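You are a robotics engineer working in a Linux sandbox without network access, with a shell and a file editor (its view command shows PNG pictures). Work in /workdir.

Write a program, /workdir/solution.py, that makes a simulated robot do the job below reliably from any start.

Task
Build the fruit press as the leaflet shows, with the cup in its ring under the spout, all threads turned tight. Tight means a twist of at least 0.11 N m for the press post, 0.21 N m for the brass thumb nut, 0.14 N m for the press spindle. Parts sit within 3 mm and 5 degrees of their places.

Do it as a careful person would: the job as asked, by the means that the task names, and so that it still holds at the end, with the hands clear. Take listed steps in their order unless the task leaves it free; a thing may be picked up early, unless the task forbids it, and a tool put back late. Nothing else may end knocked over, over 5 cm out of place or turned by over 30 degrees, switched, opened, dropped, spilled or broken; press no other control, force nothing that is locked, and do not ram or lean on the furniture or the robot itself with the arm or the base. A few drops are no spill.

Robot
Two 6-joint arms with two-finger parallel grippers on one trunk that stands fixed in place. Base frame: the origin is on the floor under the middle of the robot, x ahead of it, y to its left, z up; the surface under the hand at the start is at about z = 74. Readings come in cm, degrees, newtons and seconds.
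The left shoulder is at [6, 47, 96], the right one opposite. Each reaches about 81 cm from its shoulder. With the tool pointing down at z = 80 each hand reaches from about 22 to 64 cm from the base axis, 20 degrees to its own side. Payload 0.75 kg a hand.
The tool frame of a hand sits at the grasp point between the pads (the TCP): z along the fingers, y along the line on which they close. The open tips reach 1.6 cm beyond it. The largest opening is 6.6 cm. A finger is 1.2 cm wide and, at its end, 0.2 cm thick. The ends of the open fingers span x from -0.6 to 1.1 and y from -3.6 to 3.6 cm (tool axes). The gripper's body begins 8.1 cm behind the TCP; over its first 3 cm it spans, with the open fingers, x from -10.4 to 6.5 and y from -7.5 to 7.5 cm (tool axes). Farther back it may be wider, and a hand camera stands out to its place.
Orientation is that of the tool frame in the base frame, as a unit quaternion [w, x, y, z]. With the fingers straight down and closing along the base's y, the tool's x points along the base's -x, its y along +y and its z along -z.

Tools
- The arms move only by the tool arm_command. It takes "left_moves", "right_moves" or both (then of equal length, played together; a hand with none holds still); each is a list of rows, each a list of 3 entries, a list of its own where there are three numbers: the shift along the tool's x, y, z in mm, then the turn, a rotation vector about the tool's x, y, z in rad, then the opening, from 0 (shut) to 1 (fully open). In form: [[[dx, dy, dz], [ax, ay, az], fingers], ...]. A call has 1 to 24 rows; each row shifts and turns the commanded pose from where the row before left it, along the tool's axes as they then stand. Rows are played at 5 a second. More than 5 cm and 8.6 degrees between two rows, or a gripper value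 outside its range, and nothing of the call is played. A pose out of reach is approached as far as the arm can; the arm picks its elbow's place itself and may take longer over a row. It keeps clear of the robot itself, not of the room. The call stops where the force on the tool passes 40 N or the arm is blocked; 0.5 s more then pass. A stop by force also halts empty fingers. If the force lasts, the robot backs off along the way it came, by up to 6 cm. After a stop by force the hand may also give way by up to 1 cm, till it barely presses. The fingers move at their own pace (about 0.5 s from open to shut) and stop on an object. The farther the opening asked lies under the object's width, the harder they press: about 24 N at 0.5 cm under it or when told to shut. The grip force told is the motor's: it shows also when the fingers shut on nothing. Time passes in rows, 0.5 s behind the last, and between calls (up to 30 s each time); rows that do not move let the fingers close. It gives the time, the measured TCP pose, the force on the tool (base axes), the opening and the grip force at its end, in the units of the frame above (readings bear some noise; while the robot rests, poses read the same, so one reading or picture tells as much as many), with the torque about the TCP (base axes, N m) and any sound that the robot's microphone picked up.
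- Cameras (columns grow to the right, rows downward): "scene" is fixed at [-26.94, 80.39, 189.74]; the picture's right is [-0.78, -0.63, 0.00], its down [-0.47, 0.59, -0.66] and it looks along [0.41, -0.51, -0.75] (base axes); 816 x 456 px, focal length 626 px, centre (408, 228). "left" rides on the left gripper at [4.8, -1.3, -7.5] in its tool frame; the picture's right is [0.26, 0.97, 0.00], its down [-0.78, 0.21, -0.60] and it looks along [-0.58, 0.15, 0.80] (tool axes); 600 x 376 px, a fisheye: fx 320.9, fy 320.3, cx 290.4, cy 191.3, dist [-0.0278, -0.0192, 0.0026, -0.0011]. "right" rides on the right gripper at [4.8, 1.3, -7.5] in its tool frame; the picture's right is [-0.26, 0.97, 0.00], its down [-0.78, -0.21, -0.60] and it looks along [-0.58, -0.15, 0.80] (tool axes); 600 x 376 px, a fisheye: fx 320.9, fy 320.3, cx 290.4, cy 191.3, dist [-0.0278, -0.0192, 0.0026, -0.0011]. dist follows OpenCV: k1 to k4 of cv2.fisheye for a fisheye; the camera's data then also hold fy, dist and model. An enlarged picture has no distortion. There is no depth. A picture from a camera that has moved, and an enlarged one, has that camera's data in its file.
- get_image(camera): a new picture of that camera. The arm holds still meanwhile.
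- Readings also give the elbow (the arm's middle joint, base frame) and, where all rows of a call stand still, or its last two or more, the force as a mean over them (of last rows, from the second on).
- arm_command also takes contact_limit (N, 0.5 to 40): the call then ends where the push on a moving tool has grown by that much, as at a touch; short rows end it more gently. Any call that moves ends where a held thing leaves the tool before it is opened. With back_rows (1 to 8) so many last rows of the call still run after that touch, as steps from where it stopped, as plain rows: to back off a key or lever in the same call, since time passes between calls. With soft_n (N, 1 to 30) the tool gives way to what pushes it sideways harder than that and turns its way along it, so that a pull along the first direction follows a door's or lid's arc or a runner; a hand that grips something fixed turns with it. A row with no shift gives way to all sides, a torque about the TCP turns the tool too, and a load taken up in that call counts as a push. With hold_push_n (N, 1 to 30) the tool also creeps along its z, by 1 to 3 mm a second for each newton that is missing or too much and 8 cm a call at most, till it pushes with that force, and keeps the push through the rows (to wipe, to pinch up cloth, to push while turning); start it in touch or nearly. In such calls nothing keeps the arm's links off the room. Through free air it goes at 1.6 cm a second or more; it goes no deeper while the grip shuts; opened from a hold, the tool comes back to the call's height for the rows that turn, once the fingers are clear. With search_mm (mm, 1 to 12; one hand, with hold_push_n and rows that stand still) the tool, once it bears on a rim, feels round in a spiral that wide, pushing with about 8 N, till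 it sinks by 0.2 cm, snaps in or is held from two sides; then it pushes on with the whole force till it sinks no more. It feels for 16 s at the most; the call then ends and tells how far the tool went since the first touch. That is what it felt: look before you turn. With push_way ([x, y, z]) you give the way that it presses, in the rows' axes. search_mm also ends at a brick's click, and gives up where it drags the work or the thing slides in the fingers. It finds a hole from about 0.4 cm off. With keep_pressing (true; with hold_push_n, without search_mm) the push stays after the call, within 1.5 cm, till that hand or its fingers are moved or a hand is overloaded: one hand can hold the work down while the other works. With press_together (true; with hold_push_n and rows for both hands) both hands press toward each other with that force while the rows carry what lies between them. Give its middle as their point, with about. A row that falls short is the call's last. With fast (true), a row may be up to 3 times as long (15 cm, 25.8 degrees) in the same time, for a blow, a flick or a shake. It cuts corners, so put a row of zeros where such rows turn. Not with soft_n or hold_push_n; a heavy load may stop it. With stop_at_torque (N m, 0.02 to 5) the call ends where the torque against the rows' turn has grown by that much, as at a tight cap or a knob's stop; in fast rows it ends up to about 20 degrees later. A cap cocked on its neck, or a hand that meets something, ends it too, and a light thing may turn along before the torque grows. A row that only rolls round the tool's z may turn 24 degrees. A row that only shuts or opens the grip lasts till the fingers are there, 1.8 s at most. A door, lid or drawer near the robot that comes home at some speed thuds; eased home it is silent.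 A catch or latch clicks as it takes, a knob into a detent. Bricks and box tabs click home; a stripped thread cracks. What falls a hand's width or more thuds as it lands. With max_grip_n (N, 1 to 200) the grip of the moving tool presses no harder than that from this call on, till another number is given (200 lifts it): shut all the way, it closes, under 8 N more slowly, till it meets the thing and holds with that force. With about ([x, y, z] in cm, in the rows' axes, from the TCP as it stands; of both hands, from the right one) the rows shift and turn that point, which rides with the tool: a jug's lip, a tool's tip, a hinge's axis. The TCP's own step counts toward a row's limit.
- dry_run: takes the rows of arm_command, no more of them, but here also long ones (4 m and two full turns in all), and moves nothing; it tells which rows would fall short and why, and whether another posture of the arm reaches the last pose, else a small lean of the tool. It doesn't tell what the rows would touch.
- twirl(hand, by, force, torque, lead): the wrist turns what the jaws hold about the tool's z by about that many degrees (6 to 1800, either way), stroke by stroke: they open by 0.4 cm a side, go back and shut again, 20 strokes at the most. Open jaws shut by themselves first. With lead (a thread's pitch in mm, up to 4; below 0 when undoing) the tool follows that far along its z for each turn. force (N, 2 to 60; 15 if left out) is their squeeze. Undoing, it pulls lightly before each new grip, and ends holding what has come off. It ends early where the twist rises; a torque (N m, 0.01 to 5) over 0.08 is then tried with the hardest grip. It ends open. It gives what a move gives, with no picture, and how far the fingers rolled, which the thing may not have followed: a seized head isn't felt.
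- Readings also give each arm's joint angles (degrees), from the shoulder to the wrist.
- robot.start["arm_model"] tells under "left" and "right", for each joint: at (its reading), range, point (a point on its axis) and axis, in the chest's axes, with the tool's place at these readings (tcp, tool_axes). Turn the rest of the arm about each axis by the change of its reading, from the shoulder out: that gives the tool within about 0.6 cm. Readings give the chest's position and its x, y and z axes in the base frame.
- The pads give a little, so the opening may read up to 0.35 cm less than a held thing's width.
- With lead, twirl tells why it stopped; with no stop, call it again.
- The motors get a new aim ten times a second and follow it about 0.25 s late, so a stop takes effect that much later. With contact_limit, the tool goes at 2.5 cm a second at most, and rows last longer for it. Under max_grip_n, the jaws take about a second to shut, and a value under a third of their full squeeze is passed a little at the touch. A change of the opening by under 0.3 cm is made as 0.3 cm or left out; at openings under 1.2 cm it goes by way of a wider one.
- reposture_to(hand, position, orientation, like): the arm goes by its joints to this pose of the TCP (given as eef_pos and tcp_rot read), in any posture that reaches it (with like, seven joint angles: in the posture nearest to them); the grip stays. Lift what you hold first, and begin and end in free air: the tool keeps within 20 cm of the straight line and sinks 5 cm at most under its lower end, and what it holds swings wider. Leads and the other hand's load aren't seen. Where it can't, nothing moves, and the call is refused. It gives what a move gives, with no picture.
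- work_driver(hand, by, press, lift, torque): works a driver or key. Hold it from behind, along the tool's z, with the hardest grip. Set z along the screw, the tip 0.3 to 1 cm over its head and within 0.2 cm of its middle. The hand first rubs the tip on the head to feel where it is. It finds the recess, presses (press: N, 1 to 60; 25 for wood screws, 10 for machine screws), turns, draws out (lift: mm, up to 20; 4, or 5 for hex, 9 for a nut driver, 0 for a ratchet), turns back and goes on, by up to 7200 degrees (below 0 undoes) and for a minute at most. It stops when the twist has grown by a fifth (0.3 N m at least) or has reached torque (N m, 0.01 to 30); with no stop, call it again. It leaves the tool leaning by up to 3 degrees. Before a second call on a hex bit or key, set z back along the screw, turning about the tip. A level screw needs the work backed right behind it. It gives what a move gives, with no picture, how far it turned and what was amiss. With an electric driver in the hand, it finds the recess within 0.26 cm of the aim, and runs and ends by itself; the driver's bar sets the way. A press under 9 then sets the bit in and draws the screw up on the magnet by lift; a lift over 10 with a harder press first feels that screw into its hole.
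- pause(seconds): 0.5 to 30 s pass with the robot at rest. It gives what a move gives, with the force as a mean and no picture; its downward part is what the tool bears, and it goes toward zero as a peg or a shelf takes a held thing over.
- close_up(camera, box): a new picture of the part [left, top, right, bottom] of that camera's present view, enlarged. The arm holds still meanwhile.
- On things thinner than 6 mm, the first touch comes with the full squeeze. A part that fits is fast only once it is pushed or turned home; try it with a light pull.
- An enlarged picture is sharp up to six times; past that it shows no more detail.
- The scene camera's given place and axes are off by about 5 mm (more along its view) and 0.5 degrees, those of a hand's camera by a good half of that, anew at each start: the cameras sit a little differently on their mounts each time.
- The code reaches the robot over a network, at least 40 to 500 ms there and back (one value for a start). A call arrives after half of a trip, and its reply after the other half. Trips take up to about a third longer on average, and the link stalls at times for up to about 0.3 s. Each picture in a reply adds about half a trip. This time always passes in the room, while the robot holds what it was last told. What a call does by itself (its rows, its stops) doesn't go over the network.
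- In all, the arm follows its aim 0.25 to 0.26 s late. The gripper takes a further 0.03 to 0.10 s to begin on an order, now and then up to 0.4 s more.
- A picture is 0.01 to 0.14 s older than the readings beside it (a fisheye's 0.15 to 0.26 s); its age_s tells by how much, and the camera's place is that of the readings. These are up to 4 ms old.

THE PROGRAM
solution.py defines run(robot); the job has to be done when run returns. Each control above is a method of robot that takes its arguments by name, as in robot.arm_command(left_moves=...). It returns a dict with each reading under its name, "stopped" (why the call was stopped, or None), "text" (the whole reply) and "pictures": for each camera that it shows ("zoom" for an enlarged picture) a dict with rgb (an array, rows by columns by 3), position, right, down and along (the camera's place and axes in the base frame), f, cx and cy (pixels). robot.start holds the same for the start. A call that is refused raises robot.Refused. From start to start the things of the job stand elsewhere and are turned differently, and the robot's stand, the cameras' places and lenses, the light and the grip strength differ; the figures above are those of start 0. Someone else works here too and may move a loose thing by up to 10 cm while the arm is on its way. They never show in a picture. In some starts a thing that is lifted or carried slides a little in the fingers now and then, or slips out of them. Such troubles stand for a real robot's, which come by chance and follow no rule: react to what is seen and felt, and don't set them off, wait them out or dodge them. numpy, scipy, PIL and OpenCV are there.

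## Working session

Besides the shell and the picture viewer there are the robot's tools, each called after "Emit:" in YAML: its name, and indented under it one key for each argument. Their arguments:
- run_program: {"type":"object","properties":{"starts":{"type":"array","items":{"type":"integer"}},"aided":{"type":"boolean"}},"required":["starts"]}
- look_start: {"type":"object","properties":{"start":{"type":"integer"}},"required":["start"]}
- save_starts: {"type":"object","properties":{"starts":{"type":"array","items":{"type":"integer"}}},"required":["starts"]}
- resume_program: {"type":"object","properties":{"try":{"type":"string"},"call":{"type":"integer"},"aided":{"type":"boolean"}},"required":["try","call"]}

Start 0 reads:
t: 0.0
left_eef_pos: [39.2, 35.17, 107.28]
left_tcp_rot: [-0.007, 0.0, 1.0, 0.003]
left_wrist_force: [-1.0, 0.2, -0.8]
left_ft_torque: [0.01, -0.03, -0.01]
left_gripper_width: 6.59
left_gripper_force: 0.1
left_joint angles: [19.7, -0.7, 0.0, 88.5, -0.1, 93.2, 19.6]
left_elbow: [11.3, 45.09, 126.1]
right_eef_pos: [28.72, -2.68, 106.46]
right_tcp_rot: [-0.005, -0.003, 1.0, -0.007]
right_wrist_force: [0.2, 0.8, 1.1]
right_ft_torque: [-0.03, -0.02, 0.0]
right_gripper_width: 6.59
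right_gripper_force: 0.2
right_joint angles: [62.8, 33.2, 0.0, 40.2, 0.2, 107.6, 62.5]
right_elbow: [15.8, -28.01, 117.81]
chest position: [0.01, -0.01, 96.01]
chest axes: [[1.0, 0.0, 0.0], [0.0, 1.0, 0.0], [0.0, 0.0, 1.0]]
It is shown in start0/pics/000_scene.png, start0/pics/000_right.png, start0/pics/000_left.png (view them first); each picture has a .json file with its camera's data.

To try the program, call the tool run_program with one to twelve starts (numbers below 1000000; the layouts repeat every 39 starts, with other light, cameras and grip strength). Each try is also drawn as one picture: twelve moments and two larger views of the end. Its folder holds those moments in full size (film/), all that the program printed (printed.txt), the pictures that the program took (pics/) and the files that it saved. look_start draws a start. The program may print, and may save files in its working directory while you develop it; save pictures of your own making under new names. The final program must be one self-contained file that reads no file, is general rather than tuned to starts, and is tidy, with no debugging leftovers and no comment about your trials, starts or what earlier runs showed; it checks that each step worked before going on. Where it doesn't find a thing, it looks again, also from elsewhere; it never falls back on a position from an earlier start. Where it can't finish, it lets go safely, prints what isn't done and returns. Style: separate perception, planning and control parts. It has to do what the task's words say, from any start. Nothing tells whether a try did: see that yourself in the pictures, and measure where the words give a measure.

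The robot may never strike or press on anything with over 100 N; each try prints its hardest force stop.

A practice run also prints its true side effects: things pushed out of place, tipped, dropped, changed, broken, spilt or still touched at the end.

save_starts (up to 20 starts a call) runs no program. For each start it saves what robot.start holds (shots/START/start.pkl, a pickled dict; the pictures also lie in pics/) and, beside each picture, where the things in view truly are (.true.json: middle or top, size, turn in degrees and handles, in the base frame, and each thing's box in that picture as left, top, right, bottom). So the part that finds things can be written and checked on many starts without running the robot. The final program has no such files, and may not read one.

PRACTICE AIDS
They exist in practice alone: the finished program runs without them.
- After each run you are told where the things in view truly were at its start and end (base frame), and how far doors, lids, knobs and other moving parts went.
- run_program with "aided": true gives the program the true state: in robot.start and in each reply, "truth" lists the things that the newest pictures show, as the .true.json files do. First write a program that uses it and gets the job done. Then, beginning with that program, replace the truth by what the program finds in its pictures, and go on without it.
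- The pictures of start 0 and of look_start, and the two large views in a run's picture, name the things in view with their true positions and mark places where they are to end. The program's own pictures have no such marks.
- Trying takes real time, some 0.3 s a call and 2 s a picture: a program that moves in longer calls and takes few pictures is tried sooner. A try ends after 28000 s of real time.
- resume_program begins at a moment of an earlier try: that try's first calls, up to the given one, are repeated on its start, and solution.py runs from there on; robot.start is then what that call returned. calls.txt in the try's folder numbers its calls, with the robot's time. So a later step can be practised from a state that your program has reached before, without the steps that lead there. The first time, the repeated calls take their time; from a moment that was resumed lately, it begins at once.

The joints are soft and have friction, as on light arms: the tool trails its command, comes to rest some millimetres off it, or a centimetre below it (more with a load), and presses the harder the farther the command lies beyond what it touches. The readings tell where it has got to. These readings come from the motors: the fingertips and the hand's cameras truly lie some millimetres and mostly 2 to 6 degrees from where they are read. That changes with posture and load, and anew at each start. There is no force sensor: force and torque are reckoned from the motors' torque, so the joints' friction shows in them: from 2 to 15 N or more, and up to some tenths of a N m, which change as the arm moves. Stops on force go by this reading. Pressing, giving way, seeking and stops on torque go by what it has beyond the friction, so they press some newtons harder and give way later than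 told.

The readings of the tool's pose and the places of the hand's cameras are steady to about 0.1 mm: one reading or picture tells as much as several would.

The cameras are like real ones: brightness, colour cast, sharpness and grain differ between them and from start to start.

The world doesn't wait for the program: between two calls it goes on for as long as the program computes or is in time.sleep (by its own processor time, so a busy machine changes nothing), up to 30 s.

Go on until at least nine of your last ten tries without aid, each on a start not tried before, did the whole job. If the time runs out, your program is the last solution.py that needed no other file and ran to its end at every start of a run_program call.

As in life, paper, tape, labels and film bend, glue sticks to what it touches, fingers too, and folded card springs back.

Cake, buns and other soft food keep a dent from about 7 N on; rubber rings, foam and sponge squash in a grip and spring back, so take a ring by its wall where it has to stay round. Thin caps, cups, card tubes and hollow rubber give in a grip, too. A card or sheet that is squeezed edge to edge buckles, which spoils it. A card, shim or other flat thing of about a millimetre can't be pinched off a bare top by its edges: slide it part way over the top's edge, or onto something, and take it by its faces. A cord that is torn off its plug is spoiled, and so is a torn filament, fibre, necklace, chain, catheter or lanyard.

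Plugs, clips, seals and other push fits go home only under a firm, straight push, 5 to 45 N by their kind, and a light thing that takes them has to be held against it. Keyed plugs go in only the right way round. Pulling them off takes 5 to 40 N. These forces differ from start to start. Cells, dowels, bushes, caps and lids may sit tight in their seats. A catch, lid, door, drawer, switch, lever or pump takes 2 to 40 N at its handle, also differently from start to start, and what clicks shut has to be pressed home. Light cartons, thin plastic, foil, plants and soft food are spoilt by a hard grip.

```bash
cd /workdir; ls -laR . | head -50; cat start0/pics/*.json; nproc; free -g; python3 -c "import sys; print(sys.version)"; pip list 2>/dev/null
```

```text
.:
total 16
drwxr-xr-x  4 agent agent 4096 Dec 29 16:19 .
drwxr-xr-x 22 root  root  4096 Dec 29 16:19 ..
drwxr-xr-x  2 agent agent 4096 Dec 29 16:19 pics
drwxr-xr-x  3 agent agent 4096 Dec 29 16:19 start0

./pics:
total 8
drwxr-xr-x 2 agent agent 4096 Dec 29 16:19 .
drwxr-xr-x 4 agent agent 4096 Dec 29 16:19 ..

./start0:
total 12
drwxr-xr-x 3 agent agent 4096 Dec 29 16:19 .
drwxr-xr-x 4 agent agent 4096 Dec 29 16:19 ..
drwxr-xr-x 2 agent agent 4096 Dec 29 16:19 pics

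./start0/pics:
total 1320
drwxr-xr-x 2 agent agent   4096 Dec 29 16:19 .
drwxr-xr-x 3 agent agent   4096 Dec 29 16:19 ..
-rw-r--r-- 1 agent agent    271 Jan  1  1970 000_left.json
-rw-r--r-- 1 agent agent 326499 Jan  1  1970 000_left.png
-rw-r--r-- 1 agent agent    276 Jan  1  1970 000_right.json
-rw-r--r-- 1 agent agent 362261 Jan  1  1970 000_right.png
-rw-r--r-- 1 agent agent    198 Jan  1  1970 000_scene.json
-rw-r--r-- 1 agent agent 638464 Jan  1  1970 000_scene.png
{"position": [34.5, 33.82, 114.8], "right": [-0.2567, 0.9664, 0.0092], "down": [0.7836, 0.2026, 0.5872], "along": [0.5657, 0.158, -0.8094], "f": 320.9, "cx": 290.4, "cy": 191.3, "fy": 320.3, "dist": [-0.0278, -0.0192, 0.0026, -0.0011], "model": "fisheye", "age_s": 0.236}{"position": [23.96, -1.29, 113.85], "right": [0.2506, 0.9679, -0.0173], "down": [0.7827, -0.1921, 0.5921], "along": [0.5697, -0.1619, -0.8057], "f": 320.9, "cx": 290.4, "cy": 191.3, "fy": 320.3, "dist": [-0.0278, -0.0192, 0.0026, -0.0011], "model": "fisheye", "age_s": 0.166}{"position": [-26.94, 80.39, 189.74], "right": [-0.7803, -0.6254, 0.0], "down": [-0.4707, 0.5873, -0.6584], "along": [0.4117, -0.5138, -0.7527], "f": 626.4, "cx": 408.0, "cy": 228.0, "age_s": 0.092}2
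               total        used        free      shared  buff/cache   available
Mem:               3           0           3           0           0           3
Swap:              0           0           0
3.13.15 (main, Aug  5 2026, 12:25:43) [GCC 15.3.0]
```

View /workdir/start0/pics/000_scene.png

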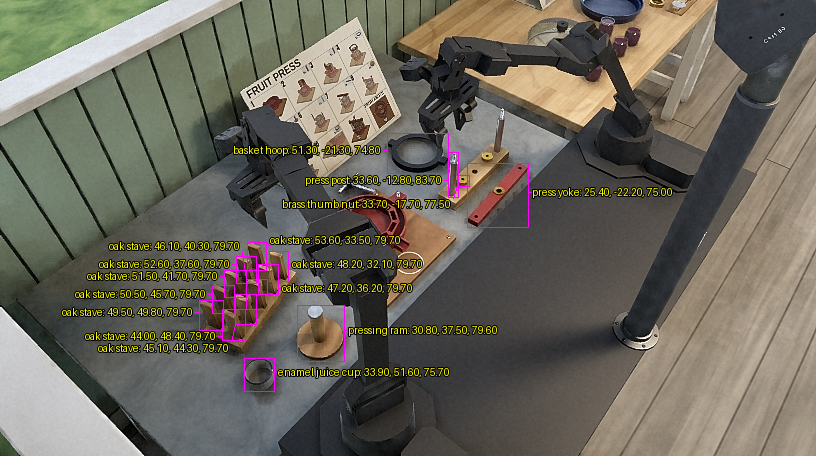

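View /workdir/start0/pics/000_right.png

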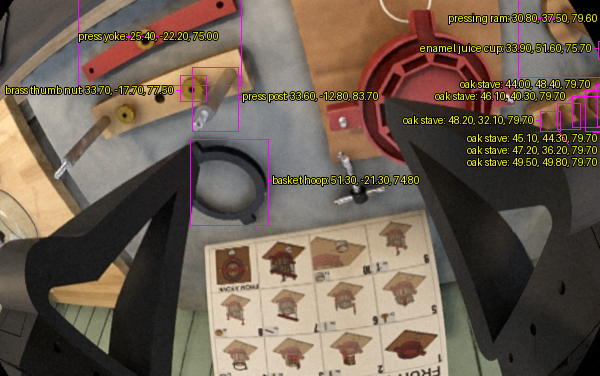

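View /workdir/start0/pics/000_left.png

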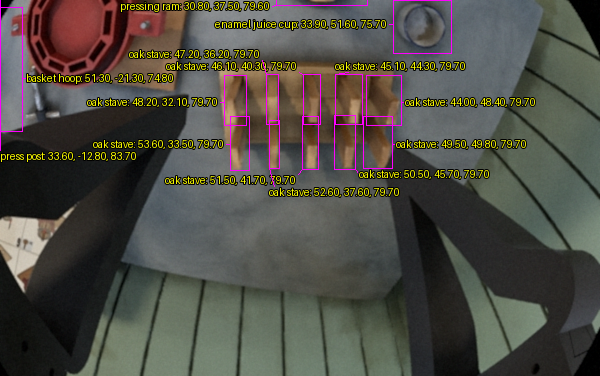

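Emit:
save_starts:
  starts: [0,1,2,3,4,5,6,7,8,9,10,11,12,13,14,15,16,17,18,19]

```text
shots/0: start.pkl, pics/000_scene.true.json, pics/000_right.true.json, pics/000_left.true.json
shots/1: start.pkl, pics/000_scene.true.json, pics/000_right.true.json, pics/000_left.true.json
shots/2: start.pkl, pics/000_scene.true.json, pics/000_right.true.json, pics/000_left.true.json
shots/3: start.pkl, pics/000_scene.true.json, pics/000_right.true.json, pics/000_left.true.json
shots/4: start.pkl, pics/000_scene.true.json, pics/000_right.true.json, pics/000_left.true.json
shots/5: start.pkl, pics/000_scene.true.json, pics/000_right.true.json, pics/000_left.true.json
shots/6: start.pkl, pics/000_scene.true.json, pics/000_right.true.json, pics/000_left.true.json
shots/7: start.pkl, pics/000_scene.true.json, pics/000_right.true.json, pics/000_left.true.json
shots/8: start.pkl, pics/000_scene.true.json, pics/000_right.true.json, pics/000_left.true.json
shots/9: start.pkl, pics/000_scene.true.json, pics/000_right.true.json, pics/000_left.true.json
shots/10: start.pkl, pics/000_scene.true.json, pics/000_right.true.json, pics/000_left.true.json
shots/11: start.pkl, pics/000_scene.true.json, pics/000_right.true.json, pics/000_left.true.json
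shots/12: start.pkl, pics/000_scene.true.json, pics/000_right.true.json, pics/000_left.true.json
shots/13: start.pkl, pics/000_scene.true.json, pics/000_right.true.json, pics/000_left.true.json
shots/14: start.pkl, pics/000_scene.true.json, pics/000_right.true.json, pics/000_left.true.json
shots/15: start.pkl, pics/000_scene.true.json, pics/000_right.true.json, pics/000_left.true.json
shots/16: start.pkl, pics/000_scene.true.json, pics/000_right.true.json, pics/000_left.true.json
shots/17: start.pkl, pics/000_scene.true.json, pics/000_right.true.json, pics/000_left.true.json
shots/18: start.pkl, pics/000_scene.true.json, pics/000_right.true.json, pics/000_left.true.json
shots/19: start.pkl, pics/000_scene.true.json, pics/000_right.true.json, pics/000_left.true.json
```

```bash
cd /workdir; python3 -c "
import numpy, scipy, PIL, cv2
print(numpy.__version__, scipy.__version__, PIL.__version__, cv2.__version__)
"; python3 -c "import matplotlib; print(matplotlib.__version__)"; python3 -c "import numba"; python3 -c "import torch"; which gcc g++ cc; python3 -c "help('modules')" 2>/dev/null | tail -80
```

```text
2.3.5 1.16.1 12.3.0 4.12.0
__future__          _string             fileinput           resource
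__hello__           _strptime           fnmatch             rlcompleter
__phello__          _struct             fractions           robot_link
_abc                _suggestions        fsspec              runpy
_aix_support        _symtable           ftplib              sched
_android_support    _sysconfig          functools           scipy
_apple_support      _sysconfigdata__linux_x86_64-linux-gnu gc                  secrets
_ast                _testbuffer         genericpath         select
_asyncio            _testcapi           getopt              selectors
_bisect             _testclinic         getpass             shelve
_blake2             _testclinic_limited gettext             shlex
_bz2                _testexternalinspection glfw                shutil
_codecs             _testimportmultiple glob                signal
_codecs_cn          _testinternalcapi   graphlib            site
_codecs_hk          _testlimitedcapi    grp                 smtplib
_codecs_iso2022     _testmultiphase     gzip                socket
_codecs_jp          _testsinglephase    hashlib             socketserver
_codecs_kr          _thread             heapq               sqlite3
_codecs_tw          _threading_local    hmac                sre_compile
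_collections        _tokenize           html                sre_constants
_collections_abc    _tracemalloc        http                sre_parse
_colorize           _typing             idlelib             ssl
_compat_pickle      _uuid               imaplib             stat
_compression        _warnings           importlib           statistics
_contextvars        _weakref            importlib_resources string
_csv                _weakrefset         inspect             stringprep
_ctypes             _xxtestfuzz         io                  struct
_ctypes_test        _zoneinfo           ipaddress           subprocess
_curses             abc                 itertools           symtable
_curses_panel       absl                json                sys
_datetime           antigravity         keyword             sysconfig
_dbm                argparse            linecache           syslog
_decimal            array               locale              tabnanny
_elementtree        ast                 logging             tarfile
_functools          asyncio             lzma                tempfile
_gdbm               atexit              mailbox             termios
_hashlib            base64              marshal             test
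_heapq              bdb                 math                textwrap
_imp                binascii            mimetypes           this
_interpchannels     bisect              mmap                threading
_interpqueues       builtins            modulefinder        time
_interpreters       bz2                 mujoco              timeit
_io                 cProfile            multiprocessing     tkinter
_ios_support        calendar            netrc               token
_json               cmath               ntpath              tokenize
_locale             cmd                 nturl2path          tomllib
_lsprof             code                numbers             trace
_lzma               codecs              numpy               traceback
_markupbase         codeop              opcode              tracemalloc
_md5                collections         operator            tty
_multibytecodec     colorsys            optparse            turtle
_multiprocessing    compileall          os                  turtledemo
_opcode             concurrent          pathlib             types
_opcode_metadata    configparser        pdb                 typing
_operator           contextlib          pickle              typing_extensions
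_osx_support        contextvars         pickletools         unicodedata
_pickle             copy                pkgutil             unittest
_posixshmem         copyreg             platform            urllib
_posixsubprocess    csv                 plistlib            uuid
_py_abc             ctypes              poplib              venv
_pydatetime         curses              posix               warnings
_pydecimal          cv2                 posixpath           wave
_pyio               dataclasses         pprint              weakref
_pylong             datetime            profile             webbrowser
_pyrepl             dbm                 pstats              wsgiref
_queue              decimal             pty                 xml
_random             difflib             pwd                 xmlrpc
_sha1               dis                 py_compile          xxlimited
_sha2               doctest             pyclbr              xxlimited_35
_sha3               email               pydoc               xxsubtype
_signal             encodings           pydoc_data          zipapp
_sitebuiltins       ensurepip           pyexpat             zipfile
_socket             enum                queue               zipimport
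_sqlite3            errno               quopri              zipp
_sre                etils               random              zlib
_ssl                faulthandler        re                  zoneinfo

Enter any module name to get more help.  Or, type "modules spam" to search
for modules whose name or summary contain the string "spam".
Traceback (most recent call last):
  File "<string>", line 1, in <module>
    import matplotlib; print(matplotlib.__version__)
    ^^^^^^^^^^^^^^^^^
ModuleNotFoundError: No module named 'matplotlib'
Traceback (most recent call last):
  File "<string>", line 1, in <module>
    import numba
ModuleNotFoundError: No module named 'numba'
Traceback (most recent call last):
  File "<string>", line 1, in <module>
    import torch
ModuleNotFoundError: No module named 'torch'
which: no gcc in (/usr/local/sbin:/usr/local/bin:/usr/sbin:/usr/bin:/sbin:/bin)
which: no g++ in (/usr/local/sbin:/usr/local/bin:/usr/sbin:/usr/bin:/sbin:/bin)
which: no cc in (/usr/local/sbin:/usr/local/bin:/usr/sbin:/usr/bin:/sbin:/bin)
```

```bash
cd /workdir; cat shots/0/pics/000_scene.true.json; echo; cat shots/0/pics/000_right.true.json; echo; python3 -c "
import pickle
s=pickle.load(open('shots/0/start.pkl','rb'))
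for k,v in s.items():
    if k=='pictures':
        for c,p in v.items():
            print(c,{kk:(vv if kk!='rgb' else vv.shape) for kk,vv in p.items()})
    else: print(k,':',v)
"
```

```text
{"time_s": 0.0, "things": [{"name": "oak stave", "centre": [44.0, 48.4, 79.7], "size": [1.0, 2.9, 9.8], "yaw": -76.0, "tilt": 0, "foot_top_z": [74.8, 84.6], "box": [222, 309, 245, 340]}, {"name": "oak stave", "centre": [45.1, 44.3, 79.7], "size": [1.0, 2.9, 9.8], "yaw": -76.0, "tilt": 0, "foot_top_z": [74.8, 84.6], "box": [235, 294, 256, 324]}, {"name": "oak stave", "centre": [46.1, 40.3, 79.7], "size": [1.0, 2.9, 9.8], "yaw": -76.0, "tilt": 0, "foot_top_z": [74.8, 84.6], "box": [246, 279, 267, 309]}, {"name": "oak stave", "centre": [47.2, 36.2, 79.7], "size": [1.0, 2.9, 9.8], "yaw": -76.0, "tilt": 0, "foot_top_z": [74.8, 84.6], "box": [258, 264, 278, 294]}, {"name": "oak stave", "centre": [48.2, 32.1, 79.7], "size": [1.0, 2.9, 9.8], "yaw": -76.0, "tilt": 0, "foot_top_z": [74.8, 84.6], "box": [269, 251, 288, 281]}, {"name": "oak stave", "centre": [49.5, 49.8, 79.7], "size": [1.0, 2.9, 9.8], "yaw": -76.0, "tilt": 0, "foot_top_z": [74.8, 84.6], "box": [199, 300, 223, 330]}, {"name": "oak stave", "centre": [50.5, 45.7, 79.7], "size": [1.0, 2.9, 9.8], "yaw": -76.0, "tilt": 0, "foot_top_z": [74.8, 84.6], "box": [212, 285, 234, 313]}, {"name": "oak stave", "centre": [51.5, 41.7, 79.7], "size": [1.0, 2.9, 9.8], "yaw": -76.0, "tilt": 0, "foot_top_z": [74.8, 84.6], "box": [224, 270, 246, 297]}, {"name": "oak stave", "centre": [52.6, 37.6, 79.7], "size": [1.0, 2.9, 9.8], "yaw": -76.0, "tilt": 0, "foot_top_z": [74.8, 84.6], "box": [236, 256, 256, 283]}, {"name": "oak stave", "centre": [53.6, 33.5, 79.7], "size": [1.0, 2.9, 9.8], "yaw": -76.0, "tilt": 0, "foot_top_z": [74.8, 84.6], "box": [247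, 242, 266, 270]}, {"name": "basket hoop", "centre": [51.3, -21.3, 74.8], "size": [14.3, 17.6, 1.6], "yaw": 102.0, "tilt": 0, "foot_top_z": [74.0, 75.6], "box": [387, 133, 448, 173]}, {"name": "pressing ram", "centre": [30.8, 37.5, 79.6], "size": [9.8, 9.8, 11.2], "yaw": -67.0, "tilt": 0, "foot_top_z": [74.0, 85.2], "box": [297, 305, 344, 361]}, {"name": "press yoke", "centre": [25.4, -22.2, 75.0], "size": [24.8, 3.0, 2.0], "yaw": -88.0, "tilt": 0, "foot_top_z": [74.0, 76.0], "box": [467, 163, 528, 227]}, {"name": "enamel juice cup", "centre": [33.9, 51.6, 75.7], "size": [5.6, 5.5, 3.4], "yaw": -143.0, "tilt": 0, "foot_top_z": [74.0, 77.4], "box": [244, 358, 274, 391]}, {"name": "press post", "centre": [33.6, -12.8, 83.7], "size": [1.8, 1.8, 13.8], "yaw": -89.0, "tilt": 0, "foot_top_z": [76.8, 90.6], "box": [448, 152, 458, 197]}, {"name": "brass thumb nut", "centre": [33.7, -17.7, 77.5], "size": [3.0, 3.0, 1.5], "yaw": -89.0, "tilt": 0, "foot_top_z": [76.8, 78.3], "box": [457, 175, 469, 186]}]}
{"time_s": 0.0, "things": [{"name": "oak stave", "centre": [44.0, 48.4, 79.7], "size": [1.0, 2.9, 9.8], "yaw": -76.0, "tilt": 0, "foot_top_z": [74.8, 84.6], "box": [597, 84, 626, 126]}, {"name": "oak stave", "centre": [45.1, 44.3, 79.7], "size": [1.0, 2.9, 9.8], "yaw": -76.0, "tilt": 0, "foot_top_z": [74.8, 84.6], "box": [585, 90, 620, 131]}, {"name": "oak stave", "centre": [46.1, 40.3, 79.7], "size": [1.0, 2.9, 9.8], "yaw": -76.0, "tilt": 0, "foot_top_z": [74.8, 84.6], "box": [572, 96, 601, 127]}, {"name": "oak stave", "centre": [47.2, 36.2, 79.7], "size": [1.0, 2.9, 9.8], "yaw": -76.0, "tilt": 0, "foot_top_z": [74.8, 84.6], "box": [557, 103, 580, 129]}, {"name": "oak stave", "centre": [48.2, 32.1, 79.7], "size": [1.0, 2.9, 9.8], "yaw": -76.0, "tilt": 0, "foot_top_z": [74.8, 84.6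], "box": [540, 111, 560, 131]}, {"name": "oak stave", "centre": [49.5, 49.8, 79.7], "size": [1.0, 2.9, 9.8], "yaw": -76.0, "tilt": 0, "foot_top_z": [74.8, 84.6], "box": [617, 127, 627, 144]}, {"name": "oak stave", "centre": [50.5, 45.7, 79.7], "size": [1.0, 2.9, 9.8], "yaw": -76.0, "tilt": 0, "foot_top_z": [74.8, 84.6]}, {"name": "oak stave", "centre": [51.5, 41.7, 79.7], "size": [1.0, 2.9, 9.8], "yaw": -76.0, "tilt": 0, "foot_top_z": [74.8, 84.6]}, {"name": "oak stave", "centre": [52.6, 37.6, 79.7], "size": [1.0, 2.9, 9.8], "yaw": -76.0, "tilt": 0, "foot_top_z": [74.8, 84.6]}, {"name": "oak stave", "centre": [53.6, 33.5, 79.7], "size": [1.0, 2.9, 9.8], "yaw": -76.0, "tilt": 0, "foot_top_z": [74.8, 84.6]}, {"name": "basket hoop", "centre": [51.3, -21.3, 74.8], "size": [14.3, 17.6, 1.6], "yaw": 102.0, "tilt": 0, "foot_top_z": [74.0, 75.6], "box": [190, 139, 268, 225]}, {"name": "pressing ram", "centre": [30.8, 37.5, 79.6], "size": [9.8, 9.8, 11.2], "yaw": -67.0, "tilt": 0, "foot_top_z": [74.0, 85.2], "box": [518, -40, 616, 77]}, {"name": "press yoke", "centre": [25.4, -22.2, 75.0], "size": [24.8, 3.0, 2.0], "yaw": -88.0, "tilt": 0, "foot_top_z": [74.0, 76.0], "box": [78, -12, 241, 85]}, {"name": "enamel juice cup", "centre": [33.9, 51.6, 75.7], "size": [5.6, 5.5, 3.4], "yaw": -143.0, "tilt": 0, "foot_top_z": [74.0, 77.4], "box": [598, 41, 611, 59]}, {"name": "press post", "centre": [33.6, -12.8, 83.7], "size": [1.8, 1.8, 13.8], "yaw": -89.0, "tilt": 0, "foot_top_z": [76.8, 90.6], "box": [192, 67, 238, 131]}, {"name": "brass thumb nut", "centre": [33.7, -17.7, 77.5], "size": [3.0, 3.0, 1.5], "yaw": -89.0, "tilt": 0, "foot_top_z": [76.8, 78.3], "box": [180, 75, 206, 101]}]}
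stopped : None
text : t: 0.0
left_eef_pos: [39.2, 35.17, 107.28]
left_tcp_rot: [-0.007, 0.0, 1.0, 0.003]
left_wrist_force: [-1.0, 0.2, -0.8]
left_ft_torque: [0.01, -0.03, -0.01]
left_gripper_width: 6.59
left_gripper_force: 0.1
left_joint angles: [19.7, -0.7, 0.0, 88.5, -0.1, 93.2, 19.6]
left_elbow: [11.3, 45.09, 126.1]
right_eef_pos: [28.72, -2.68, 106.46]
right_tcp_rot: [-0.005, -0.003, 1.0, -0.007]
right_wrist_force: [0.2, 0.8, 1.1]
right_ft_torque: [-0.03, -0.02, 0.0]
right_gripper_width: 6.59
right_gripper_force: 0.2
right_joint angles: [62.8, 33.2, 0.0, 40.2, 0.2, 107.6, 62.5]
right_elbow: [15.8, -28.01, 117.81]
chest position: [0.01, -0.01, 96.01]
chest axes: [[1.0, 0.0, 0.0], [0.0, 1.0, 0.0], [0.0, 0.0, 1.0]]
t : 0.0
left_eef_pos : [39.2, 35.17, 107.28]
left_tcp_rot : [-0.007, 0.0, 1.0, 0.003]
left_wrist_force : [-1.0, 0.2, -0.8]
left_ft_torque : [0.01, -0.03, -0.01]
left_gripper_width : 6.59
left_gripper_force : 0.1
left_joint angles : [19.7, -0.7, 0.0, 88.5, -0.1, 93.2, 19.6]
left_elbow : [11.3, 45.09, 126.1]
right_eef_pos : [28.72, -2.68, 106.46]
right_tcp_rot : [-0.005, -0.003, 1.0, -0.007]
right_wrist_force : [0.2, 0.8, 1.1]
right_ft_torque : [-0.03, -0.02, 0.0]
right_gripper_width : 6.59
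right_gripper_force : 0.2
right_joint angles : [62.8, 33.2, 0.0, 40.2, 0.2, 107.6, 62.5]
right_elbow : [15.8, -28.01, 117.81]
chest position : [0.01, -0.01, 96.01]
chest axes : [[1.0, 0.0, 0.0], [0.0, 1.0, 0.0], [0.0, 0.0, 1.0]]
scene {'position': array([-26.94,  80.39, 189.74]), 'right': array([-0.7803, -0.6254,  0.    ]), 'down': array([-0.4707,  0.5873, -0.6584]), 'along': array([ 0.4117, -0.5138, -0.7527]), 'f': 626.4, 'cx': 408.0, 'cy': 228.0, 'age_s': 0.092, 'rgb': (456, 816, 3)}
right {'position': array([ 23.96,  -1.29, 113.85]), 'right': array([ 0.2506,  0.9679, -0.0173]), 'down': array([ 0.7827, -0.1921,  0.5921]), 'along': array([ 0.5697, -0.1619, -0.8057]), 'f': 320.9, 'cx': 290.4, 'cy': 191.3, 'fy': 320.3, 'dist': array([-0.0278, -0.0192,  0.0026, -0.0011]), 'model': 'fisheye', 'age_s': 0.166, 'rgb': (376, 600, 3)}
left {'position': array([ 34.5 ,  33.82, 114.8 ]), 'right': array([-0.2567,  0.9664,  0.0092]), 'down': array([0.7836, 0.2026, 0.5872]), 'along': array([ 0.5657,  0.158 , -0.8094]), 'f': 320.9, 'cx': 290.4, 'cy': 191.3, 'fy': 320.3, 'dist': array([-0.0278, -0.0192,  0.0026, -0.0011]), 'model': 'fisheye', 'age_s': 0.236, 'rgb': (376, 600, 3)}
arm_model : {'left': {'at': [19.67, -0.72, 0.0, 88.46, -0.08, 93.17, 19.61], 'range': [[-175.0, 175.0], [-104.0, 70.0], [0.0, 0.0], [2.0, 178.0], [-175.0, 175.0], [-105.0, 126.0], [-175.0, 175.0]], 'point': [[6.0, 47.0, -4.8], [6.0, 47.0, 0.0], [6.0, 47.0, 0.0], [11.25, 45.12, 30.07], [30.07, 38.4, 30.86], [39.48, 35.03, 31.26], [39.33, 35.1, 20.78]], 'axis': [[0.0, 0.0, -1.0], [0.3365, 0.9417, 0.0], [0.0, 0.0, 0.0], [0.3365, 0.9417, 0.0], [-0.9409, 0.3363, -0.0394], [0.3365, 0.9417, 0.0014], [0.0144, -0.0066, 0.9999]], 'slides': [False, False, False, False, False, False, False], 'tcp': [39.2, 35.17, 11.28], 'tool_axes':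 [[-0.9999, 0.0002, 0.0136], [0.0002, 1.0, 0.0066], [-0.0136, 0.0066, -0.9999]]}, 'right': {'at': [62.81, 33.2, 0.0, 40.2, 0.15, 107.61, 62.54], 'range': [[-175.0, 175.0], [-104.0, 70.0], [0.0, 0.0], [2.0, 178.0], [-175.0, 175.0], [-105.0, 126.0], [-175.0, 175.0]], 'point': [[6.0, -47.0, -4.81], [6.0, -47.0, 0.0], [6.0, -47.0, 0.0], [15.78, -27.96, 21.84], [24.54, -10.91, 27.56], [28.92, -2.38, 30.41], [28.81, -2.53, 19.94]], 'axis': [[0.0, 0.0, 1.0], [-0.8895, 0.4569, 0.0], [0.0, 0.0, 0.0], [-0.8895, 0.4569, 0.0], [0.4379, 0.8524, 0.2857], [-0.8898, 0.4562, 0.0026], [-0.0103, -0.0145, -0.9998]], 'slides': [False, False, False, False, False, False, False], 'tcp': [28.72, -2.67, 10.44], 'tool_axes': [[-0.9999, -0.0046, 0.0096], [-0.0047, 0.9999, -0.0145], [-0.0096, -0.0145, -0.9998]]}}
```

Emit:
save_starts:
  starts: [20,21,22,23,24,25,26,27,28,29,30,31,32,33,34,35,36,37,38]

```text
shots/20: start.pkl, pics/000_scene.true.json, pics/000_right.true.json, pics/000_left.true.json
shots/21: start.pkl, pics/000_scene.true.json, pics/000_right.true.json, pics/000_left.true.json
shots/22: start.pkl, pics/000_scene.true.json, pics/000_right.true.json, pics/000_left.true.json
shots/23: start.pkl, pics/000_scene.true.json, pics/000_right.true.json, pics/000_left.true.json
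shots/24: start.pkl, pics/000_scene.true.json, pics/000_right.true.json, pics/000_left.true.json
shots/25: start.pkl, pics/000_scene.true.json, pics/000_right.true.json, pics/000_left.true.json
shots/26: start.pkl, pics/000_scene.true.json, pics/000_right.true.json, pics/000_left.true.json
shots/27: start.pkl, pics/000_scene.true.json, pics/000_right.true.json, pics/000_left.true.json
shots/28: start.pkl, pics/000_scene.true.json, pics/000_right.true.json, pics/000_left.true.json
shots/29: start.pkl, pics/000_scene.true.json, pics/000_right.true.json, pics/000_left.true.json
shots/30: start.pkl, pics/000_scene.true.json, pics/000_right.true.json, pics/000_left.true.json
shots/31: start.pkl, pics/000_scene.true.json, pics/000_right.true.json, pics/000_left.true.json
shots/32: start.pkl, pics/000_scene.true.json, pics/000_right.true.json, pics/000_left.true.json
shots/33: start.pkl, pics/000_scene.true.json, pics/000_right.true.json, pics/000_left.true.json
shots/34: start.pkl, pics/000_scene.true.json, pics/000_right.true.json, pics/000_left.true.json
shots/35: start.pkl, pics/000_scene.true.json, pics/000_right.true.json, pics/000_left.true.json
shots/36: start.pkl, pics/000_scene.true.json, pics/000_right.true.json, pics/000_left.true.json
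shots/37: start.pkl, pics/000_scene.true.json, pics/000_right.true.json, pics/000_left.true.json
shots/38: start.pkl, pics/000_scene.true.json, pics/000_right.true.json, pics/000_left.true.json
```

```bash
cd /workdir; mkdir -p view tools; cat > tools/sheet.py <<'E'
import pickle, numpy as np, cv2, sys
from PIL import Image
def load(s): return pickle.load(open(f'/workdir/shots/{s}/start.pkl','rb'))
if __name__=='__main__':
    cam=sys.argv[1]; ids=[int(a) for a in sys.argv[3:]]
    ims=[]
    for s in ids:
        im=load(s)['pictures'][cam]['rgb'].copy()
        if cam=='scene': im=im[:, 100:700].copy()
        cv2.putText(im,str(s),(5,20),0,0.7,(255,255,0),2)
        ims.append(im)
    n=3
    while len(ims)%n: ims.append(ims[0]*0)
    Image.fromarray(np.vstack([np.hstack(ims[i:i+n]) for i in range(0,len(ims),n)])).save(sys.argv[2])
E
python3 tools/sheet.py scene view/a.png 1 2 3 4 5 6 7 8 9
python3 - <<'E'
import json,glob
for s in range(39):
    d={}
    for c in ['scene','left','right']:
        for t in json.load(open(f'/workdir/shots/{s}/pics/000_{c}.true.json'))['things']:
            d[(t['name'],tuple(t['centre']))]=t
    st=[t for t in d.values() if t['name']=='oak stave']
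    import numpy as np
    print(s,len(st),np.mean([t['centre'] for t in st],0).round(1),st[0]['yaw'],st[0]['size'],' | '.join(f"{t['name'].split()[-1]} {t['centre']} {t['yaw']:.0f}" for t in d.values() if t['name']!='oak stave'))
E
```

```text
0 10 [48.8 41.  79.7] -76.0 [1.0, 2.9, 9.8] hoop [51.3, -21.3, 74.8] 102 | ram [30.8, 37.5, 79.6] -67 | yoke [25.4, -22.2, 75.0] -88 | cup [33.9, 51.6, 75.7] -143 | post [33.6, -12.8, 83.7] -89 | nut [33.7, -17.7, 77.5] -89
1 10 [55.7 35.1 79.7] -88.0 [1.0, 2.9, 9.8] hoop [49.6, -24.5, 74.8] 5 | ram [38.6, 28.9, 79.6] -51 | yoke [28.9, -33.1, 75.0] -87 | cup [41.5, 41.6, 75.7] 64 | post [37.3, -14.6, 83.7] -91 | nut [37.2, -19.5, 77.5] -91
2 10 [45.7 36.4 79.7] -83.0 [1.0, 2.9, 9.8] hoop [51.6, -19.8, 74.8] 2 | ram [30.0, 25.2, 79.6] 8 | yoke [30.9, -23.2, 75.0] -90 | cup [61.0, 39.1, 75.7] -21 | post [38.2, -16.1, 83.7] -91 | nut [38.1, -21.0, 77.5] -91
3 10 [42.6 28.8 79.7] -96.0 [1.0, 2.9, 9.8] hoop [52.4, -24.1, 74.8] -161 | ram [28.3, 24.1, 79.6] -74 | yoke [24.7, -28.8, 75.0] 91 | cup [63.2, 15.0, 75.7] 57 | post [31.0, -19.7, 83.7] -88 | nut [31.2, -24.6, 77.5] -88
4 10 [43.7 26.8 79.7] -89.0 [1.0, 2.9, 9.8] hoop [51.3, -39.5, 74.8] -2 | ram [29.3, 22.6, 79.6] 177 | yoke [25.1, -32.8, 75.0] -89 | cup [28.9, 36.3, 75.7] 48 | post [37.4, -20.3, 83.7] -93 | nut [37.2, -25.2, 77.5] -93
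5 10 [54.3 31.4 79.7] -113.0 [1.0, 2.9, 9.8] hoop [60.4, -24.2, 74.8] 15 | ram [37.5, 20.5, 79.6] 14 | yoke [35.3, -28.5, 75.0] -91 | cup [40.6, 37.7, 75.7] -3 | post [44.6, -20.5, 83.7] -96 | nut [44.1, -25.4, 77.5] -96
6 10 [48.  28.  79.7] -90.0 [1.0, 2.9, 9.8] hoop [58.6, -24.8, 74.8] 113 | ram [34.1, 23.9, 79.6] 51 | yoke [29.5, -33.8, 75.0] -86 | cup [65.9, 34.9, 75.7] -21 | post [37.8, -19.4, 83.7] -78 | nut [38.8, -24.2, 77.5] -78
7 10 [43.1 29.7 79.7] -77.0 [1.0, 2.9, 9.8] hoop [48.9, -23.2, 74.8] 61 | ram [27.1, 22.3, 79.6] -93 | yoke [25.0, -27.5, 75.0] -88 | cup [29.9, 45.4, 75.7] -17 | post [33.3, -17.2, 83.7] -93 | nut [33.0, -22.1, 77.5] -93
8 10 [61.3 32.3 79.7] -105.0 [1.0, 2.9, 9.8] hoop [61.6, -30.9, 74.8] -92 | ram [41.3, 26.2, 79.6] -95 | yoke [36.6, -26.1, 75.0] -84 | cup [36.3, 41.1, 75.7] 119 | post [46.0, -13.3, 83.7] -91 | nut [45.9, -18.2, 77.5] -91
9 10 [52.2 26.3 79.7] -92.0 [1.0, 2.9, 9.8] hoop [58.9, -34.7, 74.8] -163 | ram [37.4, 33.8, 79.6] 119 | yoke [33.5, -33.8, 75.0] -90 | cup [54.3, 43.3, 75.7] -128 | post [44.3, -20.3, 83.7] -102 | nut [43.2, -25.1, 77.5] -102
10 10 [44.4 44.1 79.7] -92.0 [1.0, 2.9, 9.8] hoop [52.9, -22.1, 74.8] 93 | ram [29.0, 48.9, 79.6] 115 | yoke [29.9, -27.1, 75.0] 89 | cup [55.8, 63.8, 75.7] -102 | post [37.3, -7.6, 83.7] -93 | nut [37.1, -12.5, 77.5] -93
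11 10 [58.2 33.9 79.7] -88.0 [1.0, 2.9, 9.8] hoop [68.6, -26.3, 74.8] 105 | ram [43.6, 39.4, 79.6] -154 | yoke [38.9, -31.8, 75.0] -96 | cup [71.3, 30.1, 75.7] 21 | post [49.7, -13.9, 83.7] -96 | nut [49.2, -18.8, 77.5] -96
12 10 [55.9 39.4 79.7] -74.0 [1.0, 2.9, 9.8] hoop [51.0, -20.3, 74.8] -16 | ram [37.9, 35.0, 79.6] -8 | yoke [26.8, -27.6, 75.0] 91 | cup [36.7, 53.7, 75.7] 80 | post [35.0, -8.9, 83.7] -88 | nut [35.1, -13.7, 77.5] -88
13 10 [46.4 34.6 79.7] -87.0 [1.0, 2.9, 9.8] hoop [54.1, -33.2, 74.8] 110 | ram [32.2, 27.1, 79.6] 106 | yoke [29.0, -25.7, 75.0] -96 | cup [62.0, 23.3, 75.7] 151 | post [38.7, -17.6, 83.7] -93 | nut [38.4, -22.5, 77.5] -93
14 10 [62.8 32.3 79.7] -92.0 [1.0, 2.9, 9.8] hoop [67.2, -31.6, 74.8] 1 | ram [54.8, 54.3, 79.6] 178 | yoke [40.4, -24.5, 75.0] 87 | cup [46.6, 43.8, 75.7] -125 | post [51.7, -13.9, 83.7] -92 | nut [51.5, -18.8, 77.5] -92
15 10 [57.7 37.6 79.7] -56.0 [1.0, 2.9, 9.8] hoop [53.9, -14.9, 74.8] 0 | ram [34.8, 33.3, 79.6] 80 | yoke [28.4, -21.8, 75.0] -101 | cup [46.0, 58.7, 75.7] -28 | post [39.5, -7.8, 83.7] -96 | nut [39.0, -12.7, 77.5] -96
16 10 [61.  37.7 79.7] -60.0 [1.0, 2.9, 9.8] hoop [62.7, -25.3, 74.8] 173 | ram [39.4, 36.2, 79.6] -171 | yoke [34.0, -23.4, 75.0] -96 | cup [34.8, 56.4, 75.7] -67 | post [47.6, -13.5, 83.7] -87 | nut [47.9, -18.4, 77.5] -87
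17 10 [62.1 39.9 79.7] -63.0 [1.0, 2.9, 9.8] hoop [63.9, -17.0, 74.8] -173 | ram [44.9, 37.2, 79.6] -170 | yoke [38.0, -9.2, 75.0] 91 | cup [47.3, 49.2, 75.7] -24 | post [48.5, -9.5, 83.7] -90 | nut [48.5, -14.4, 77.5] -90
18 10 [50.4 36.7 79.7] -91.0 [1.0, 2.9, 9.8] hoop [51.7, -21.0, 74.8] 0 | ram [33.3, 25.8, 79.6] -83 | yoke [29.3, -34.4, 75.0] 79 | cup [31.3, 41.2, 75.7] 32 | post [38.1, -13.0, 83.7] -88 | nut [38.2, -17.9, 77.5] -88
19 10 [60.6 22.4 79.7] -89.0 [1.0, 2.9, 9.8] hoop [60.6, -27.3, 74.8] 92 | ram [36.5, 21.4, 79.6] -88 | yoke [34.5, -48.9, 75.0] 77 | cup [39.4, 39.0, 75.7] -65 | post [44.2, -24.5, 83.7] -89 | nut [44.2, -29.4, 77.5] -89
20 10 [50.9 33.8 79.7] -93.0 [1.0, 2.9, 9.8] hoop [56.7, -23.3, 74.8] -91 | ram [33.5, 27.4, 79.6] -71 | yoke [28.6, -24.2, 75.0] 93 | cup [37.9, 43.6, 75.7] -144 | post [36.6, -12.7, 83.7] -85 | nut [37.0, -17.6, 77.5] -85
21 10 [53.  33.  79.7] -90.0 [1.0, 2.9, 9.8] hoop [59.2, -20.5, 74.8] 14 | ram [72.6, 34.1, 79.6] -56 | yoke [34.2, -24.7, 75.0] -89 | cup [40.3, 45.3, 75.7] -89 | post [43.8, -12.7, 83.7] -88 | nut [44.0, -17.6, 77.5] -88
22 10 [63.2 25.  79.7] -113.0 [1.0, 2.9, 9.8] hoop [66.7, -32.7, 74.8] 22 | ram [44.4, 17.0, 79.6] -34 | yoke [42.6, -38.2, 75.0] -90 | cup [47.8, 33.7, 75.7] 170 | post [49.3, -28.5, 83.7] -86 | nut [49.7, -33.3, 77.5] -86
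23 10 [55.  33.2 79.7] -99.0 [1.0, 2.9, 9.8] hoop [56.4, -28.4, 74.8] -36 | ram [37.7, 30.0, 79.6] -80 | yoke [30.6, -24.9, 75.0] -89 | cup [36.4, 42.1, 75.7] -166 | post [38.3, -14.4, 83.7] -88 | nut [38.5, -19.3, 77.5] -88
24 10 [58.3 41.4 79.7] -84.0 [1.0, 2.9, 9.8] hoop [61.7, -16.0, 74.8] 0 | ram [44.4, 34.6, 79.6] -97 | yoke [37.7, -23.3, 75.0] -90 | cup [77.0, 33.4, 75.7] -178 | post [47.6, -10.2, 83.7] -88 | nut [47.7, -15.1, 77.5] -88
25 10 [58.3 37.2 79.7] -125.0 [1.0, 2.9, 9.8] hoop [58.0, -14.0, 74.8] 17 | ram [32.9, 46.5, 79.6] -103 | yoke [32.6, -21.9, 75.0] -89 | cup [56.6, 55.7, 75.7] 153 | post [38.8, -9.9, 83.7] -89 | nut [38.9, -14.8, 77.5] -89
26 10 [59.8 40.9 79.7] -91.0 [1.0, 2.9, 9.8] hoop [62.0, -22.7, 74.8] -176 | ram [39.2, 32.9, 79.6] 87 | yoke [36.9, -18.1, 75.0] -88 | cup [36.9, 51.4, 75.7] 149 | post [45.2, -10.2, 83.7] -90 | nut [45.2, -15.1, 77.5] -90
27 10 [49.5 30.5 79.7] -108.0 [1.0, 2.9, 9.8] hoop [52.4, -28.9, 74.8] -100 | ram [29.8, 28.1, 79.6] -128 | yoke [25.4, -32.9, 75.0] 97 | cup [29.4, 41.2, 75.7] -178 | post [34.2, -22.2, 83.7] -84 | nut [34.7, -27.1, 77.5] -84
28 10 [54.1 31.  79.7] -102.0 [1.0, 2.9, 9.8] hoop [60.6, -37.8, 74.8] -87 | ram [36.9, 23.0, 79.6] -90 | yoke [35.6, -31.9, 75.0] -86 | cup [40.7, 38.5, 75.7] -15 | post [43.4, -17.6, 83.7] -83 | nut [44.1, -22.4, 77.5] -83
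29 10 [52.9 39.9 79.7] -87.0 [1.0, 2.9, 9.8] hoop [57.6, -17.7, 74.8] 11 | ram [34.5, 34.4, 79.6] -59 | yoke [29.6, -24.0, 75.0] -85 | cup [40.5, 49.3, 75.7] 94 | post [38.0, -7.7, 83.7] -85 | nut [38.4, -12.5, 77.5] -85
30 10 [52.7 42.5 79.7] -85.0 [1.0, 2.9, 9.8] hoop [60.5, -11.2, 74.8] -11 | ram [37.7, 52.3, 79.6] 31 | yoke [37.4, -23.0, 75.0] 101 | cup [67.0, 54.4, 75.7] -10 | post [46.6, -9.7, 83.7] -89 | nut [46.7, -14.6, 77.5] -89
31 10 [61.3 40.8 79.7] -111.0 [1.0, 2.9, 9.8] hoop [68.5, -18.4, 74.8] -14 | ram [43.2, 36.1, 79.6] 177 | yoke [40.5, -17.5, 75.0] -90 | cup [43.0, 51.5, 75.7] -13 | post [48.5, -9.5, 83.7] -90 | nut [48.5, -14.4, 77.5] -90
32 10 [53.  22.6 79.7] -101.0 [1.0, 2.9, 9.8] hoop [52.5, -27.8, 74.8] -178 | ram [30.2, 18.0, 79.6] -142 | yoke [25.9, -36.4, 75.0] -86 | cup [37.4, 29.8, 75.7] -7 | post [33.8, -26.6, 83.7] -92 | nut [33.7, -31.5, 77.5] -92
33 10 [52.7 42.7 79.7] -92.0 [1.0, 2.9, 9.8] hoop [63.8, -14.5, 74.8] -10 | ram [38.6, 48.3, 79.6] 124 | yoke [35.2, -16.7, 75.0] -93 | cup [72.6, 27.7, 75.7] -126 | post [42.5, -7.1, 83.7] -86 | nut [42.9, -12.0, 77.5] -86
34 10 [42.1 44.  79.7] -92.0 [1.0, 2.9, 9.8] hoop [51.4, -10.1, 74.8] 174 | ram [27.9, 40.1, 79.6] -108 | yoke [24.8, -15.2, 75.0] -84 | cup [39.2, 63.2, 75.7] 60 | post [33.4, -6.0, 83.7] -91 | nut [33.4, -10.9, 77.5] -91
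35 10 [47.3 38.4 79.7] -101.0 [1.0, 2.9, 9.8] hoop [44.7, -27.6, 74.8] 177 | ram [27.4, 28.8, 79.6] -111 | yoke [24.4, -20.1, 75.0] -89 | cup [31.0, 42.8, 75.7] -119 | post [32.3, -10.5, 83.7] -90 | nut [32.2, -15.4, 77.5] -90
36 10 [37.7 32.6 79.7] -91.0 [1.0, 2.9, 9.8] hoop [51.8, -29.4, 74.8] 164 | ram [62.9, 10.0, 79.6] 149 | yoke [23.5, -23.2, 75.0] -89 | cup [25.0, 37.2, 75.7] -167 | post [37.1, -13.0, 83.7] -95 | nut [36.7, -17.9, 77.5] -95
37 10 [45.8 37.  79.7] -93.0 [1.0, 2.9, 9.8] hoop [56.2, -14.8, 74.8] 88 | ram [40.9, 56.4, 79.6] -126 | yoke [31.0, -20.0, 75.0] -90 | cup [66.1, 43.1, 75.7] -33 | post [37.3, -9.0, 83.7] -84 | nut [37.7, -13.8, 77.5] -84
38 10 [57.3 46.4 79.7] -93.0 [1.0, 2.9, 9.8] hoop [65.1, -12.9, 74.8] -24 | ram [42.8, 36.3, 79.6] 170 | yoke [39.2, -15.0, 75.0] 92 | cup [73.0, 20.5, 75.7] -40 | post [47.7, -4.2, 83.7] -91 | nut [47.7, -9.1, 77.5] -91
```

View /workdir/view/a.png

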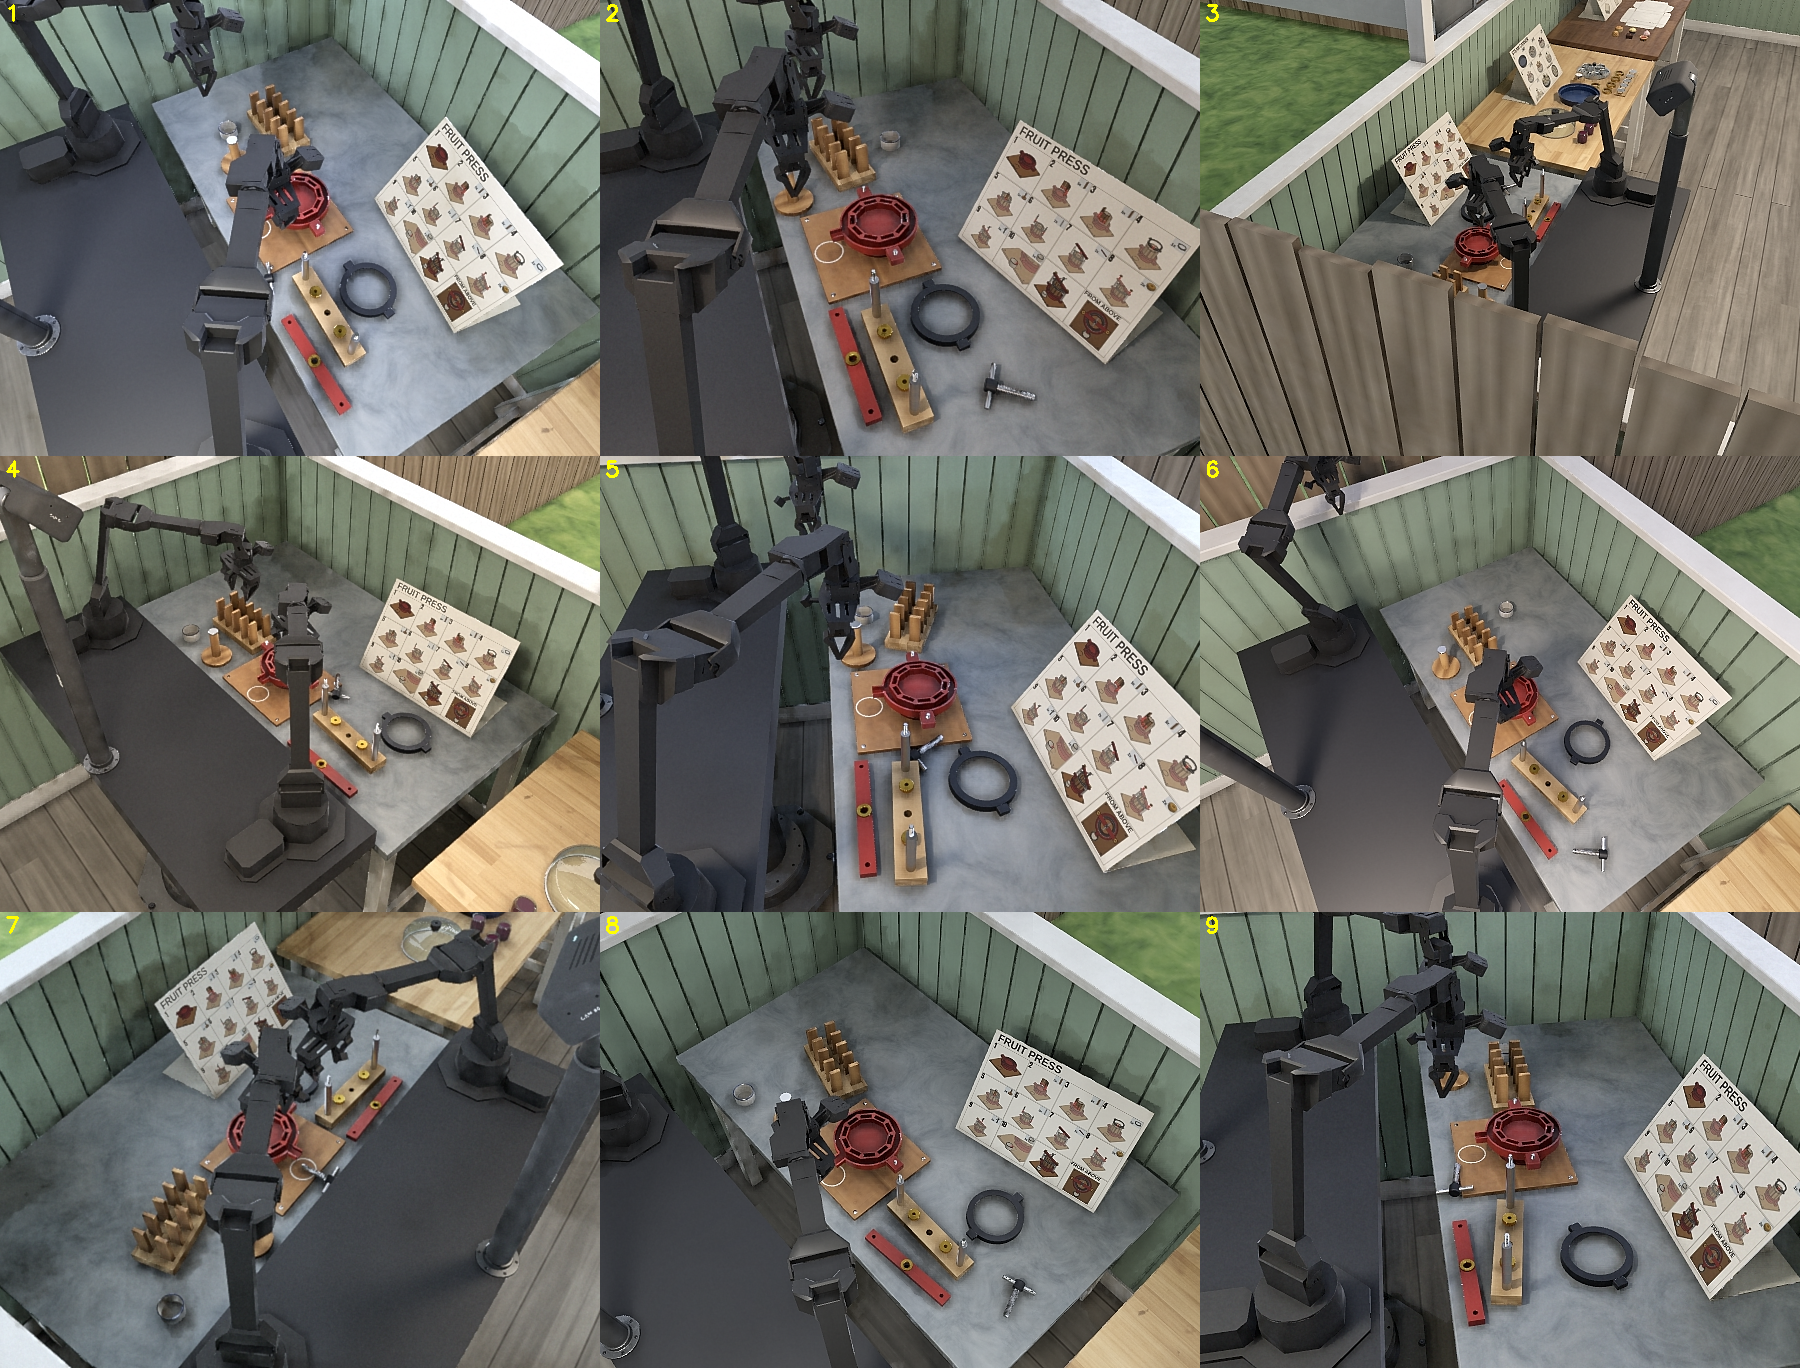

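```bash
cd /workdir; cat > solution.py <<'E'
import numpy as np
from PIL import Image
def run(robot):
    print(robot.start.keys())
    for t in robot.start.get('truth',[]): print(t)
    r=robot.close_up(camera='scene',box=[450,110,710,370])
    print(r['text'])
    print({k:(v if k!='rgb' else v.shape) for k,v in r['pictures']['zoom'].items()})
    for box in ([455,140,595,260],[570,180,710,300],[455,220,595,340],[540,250,680,370],[290,170,450,310],[310,260,450,440],[400,270,550,420],[260,100,420,230]):
        r=robot.close_up(camera='scene',box=box)
        print({k:(v if k!='rgb' else v.shape) for k,v in r['pictures']['zoom'].items()})
    print(dir(robot))
E
```

```text
(no output)
```

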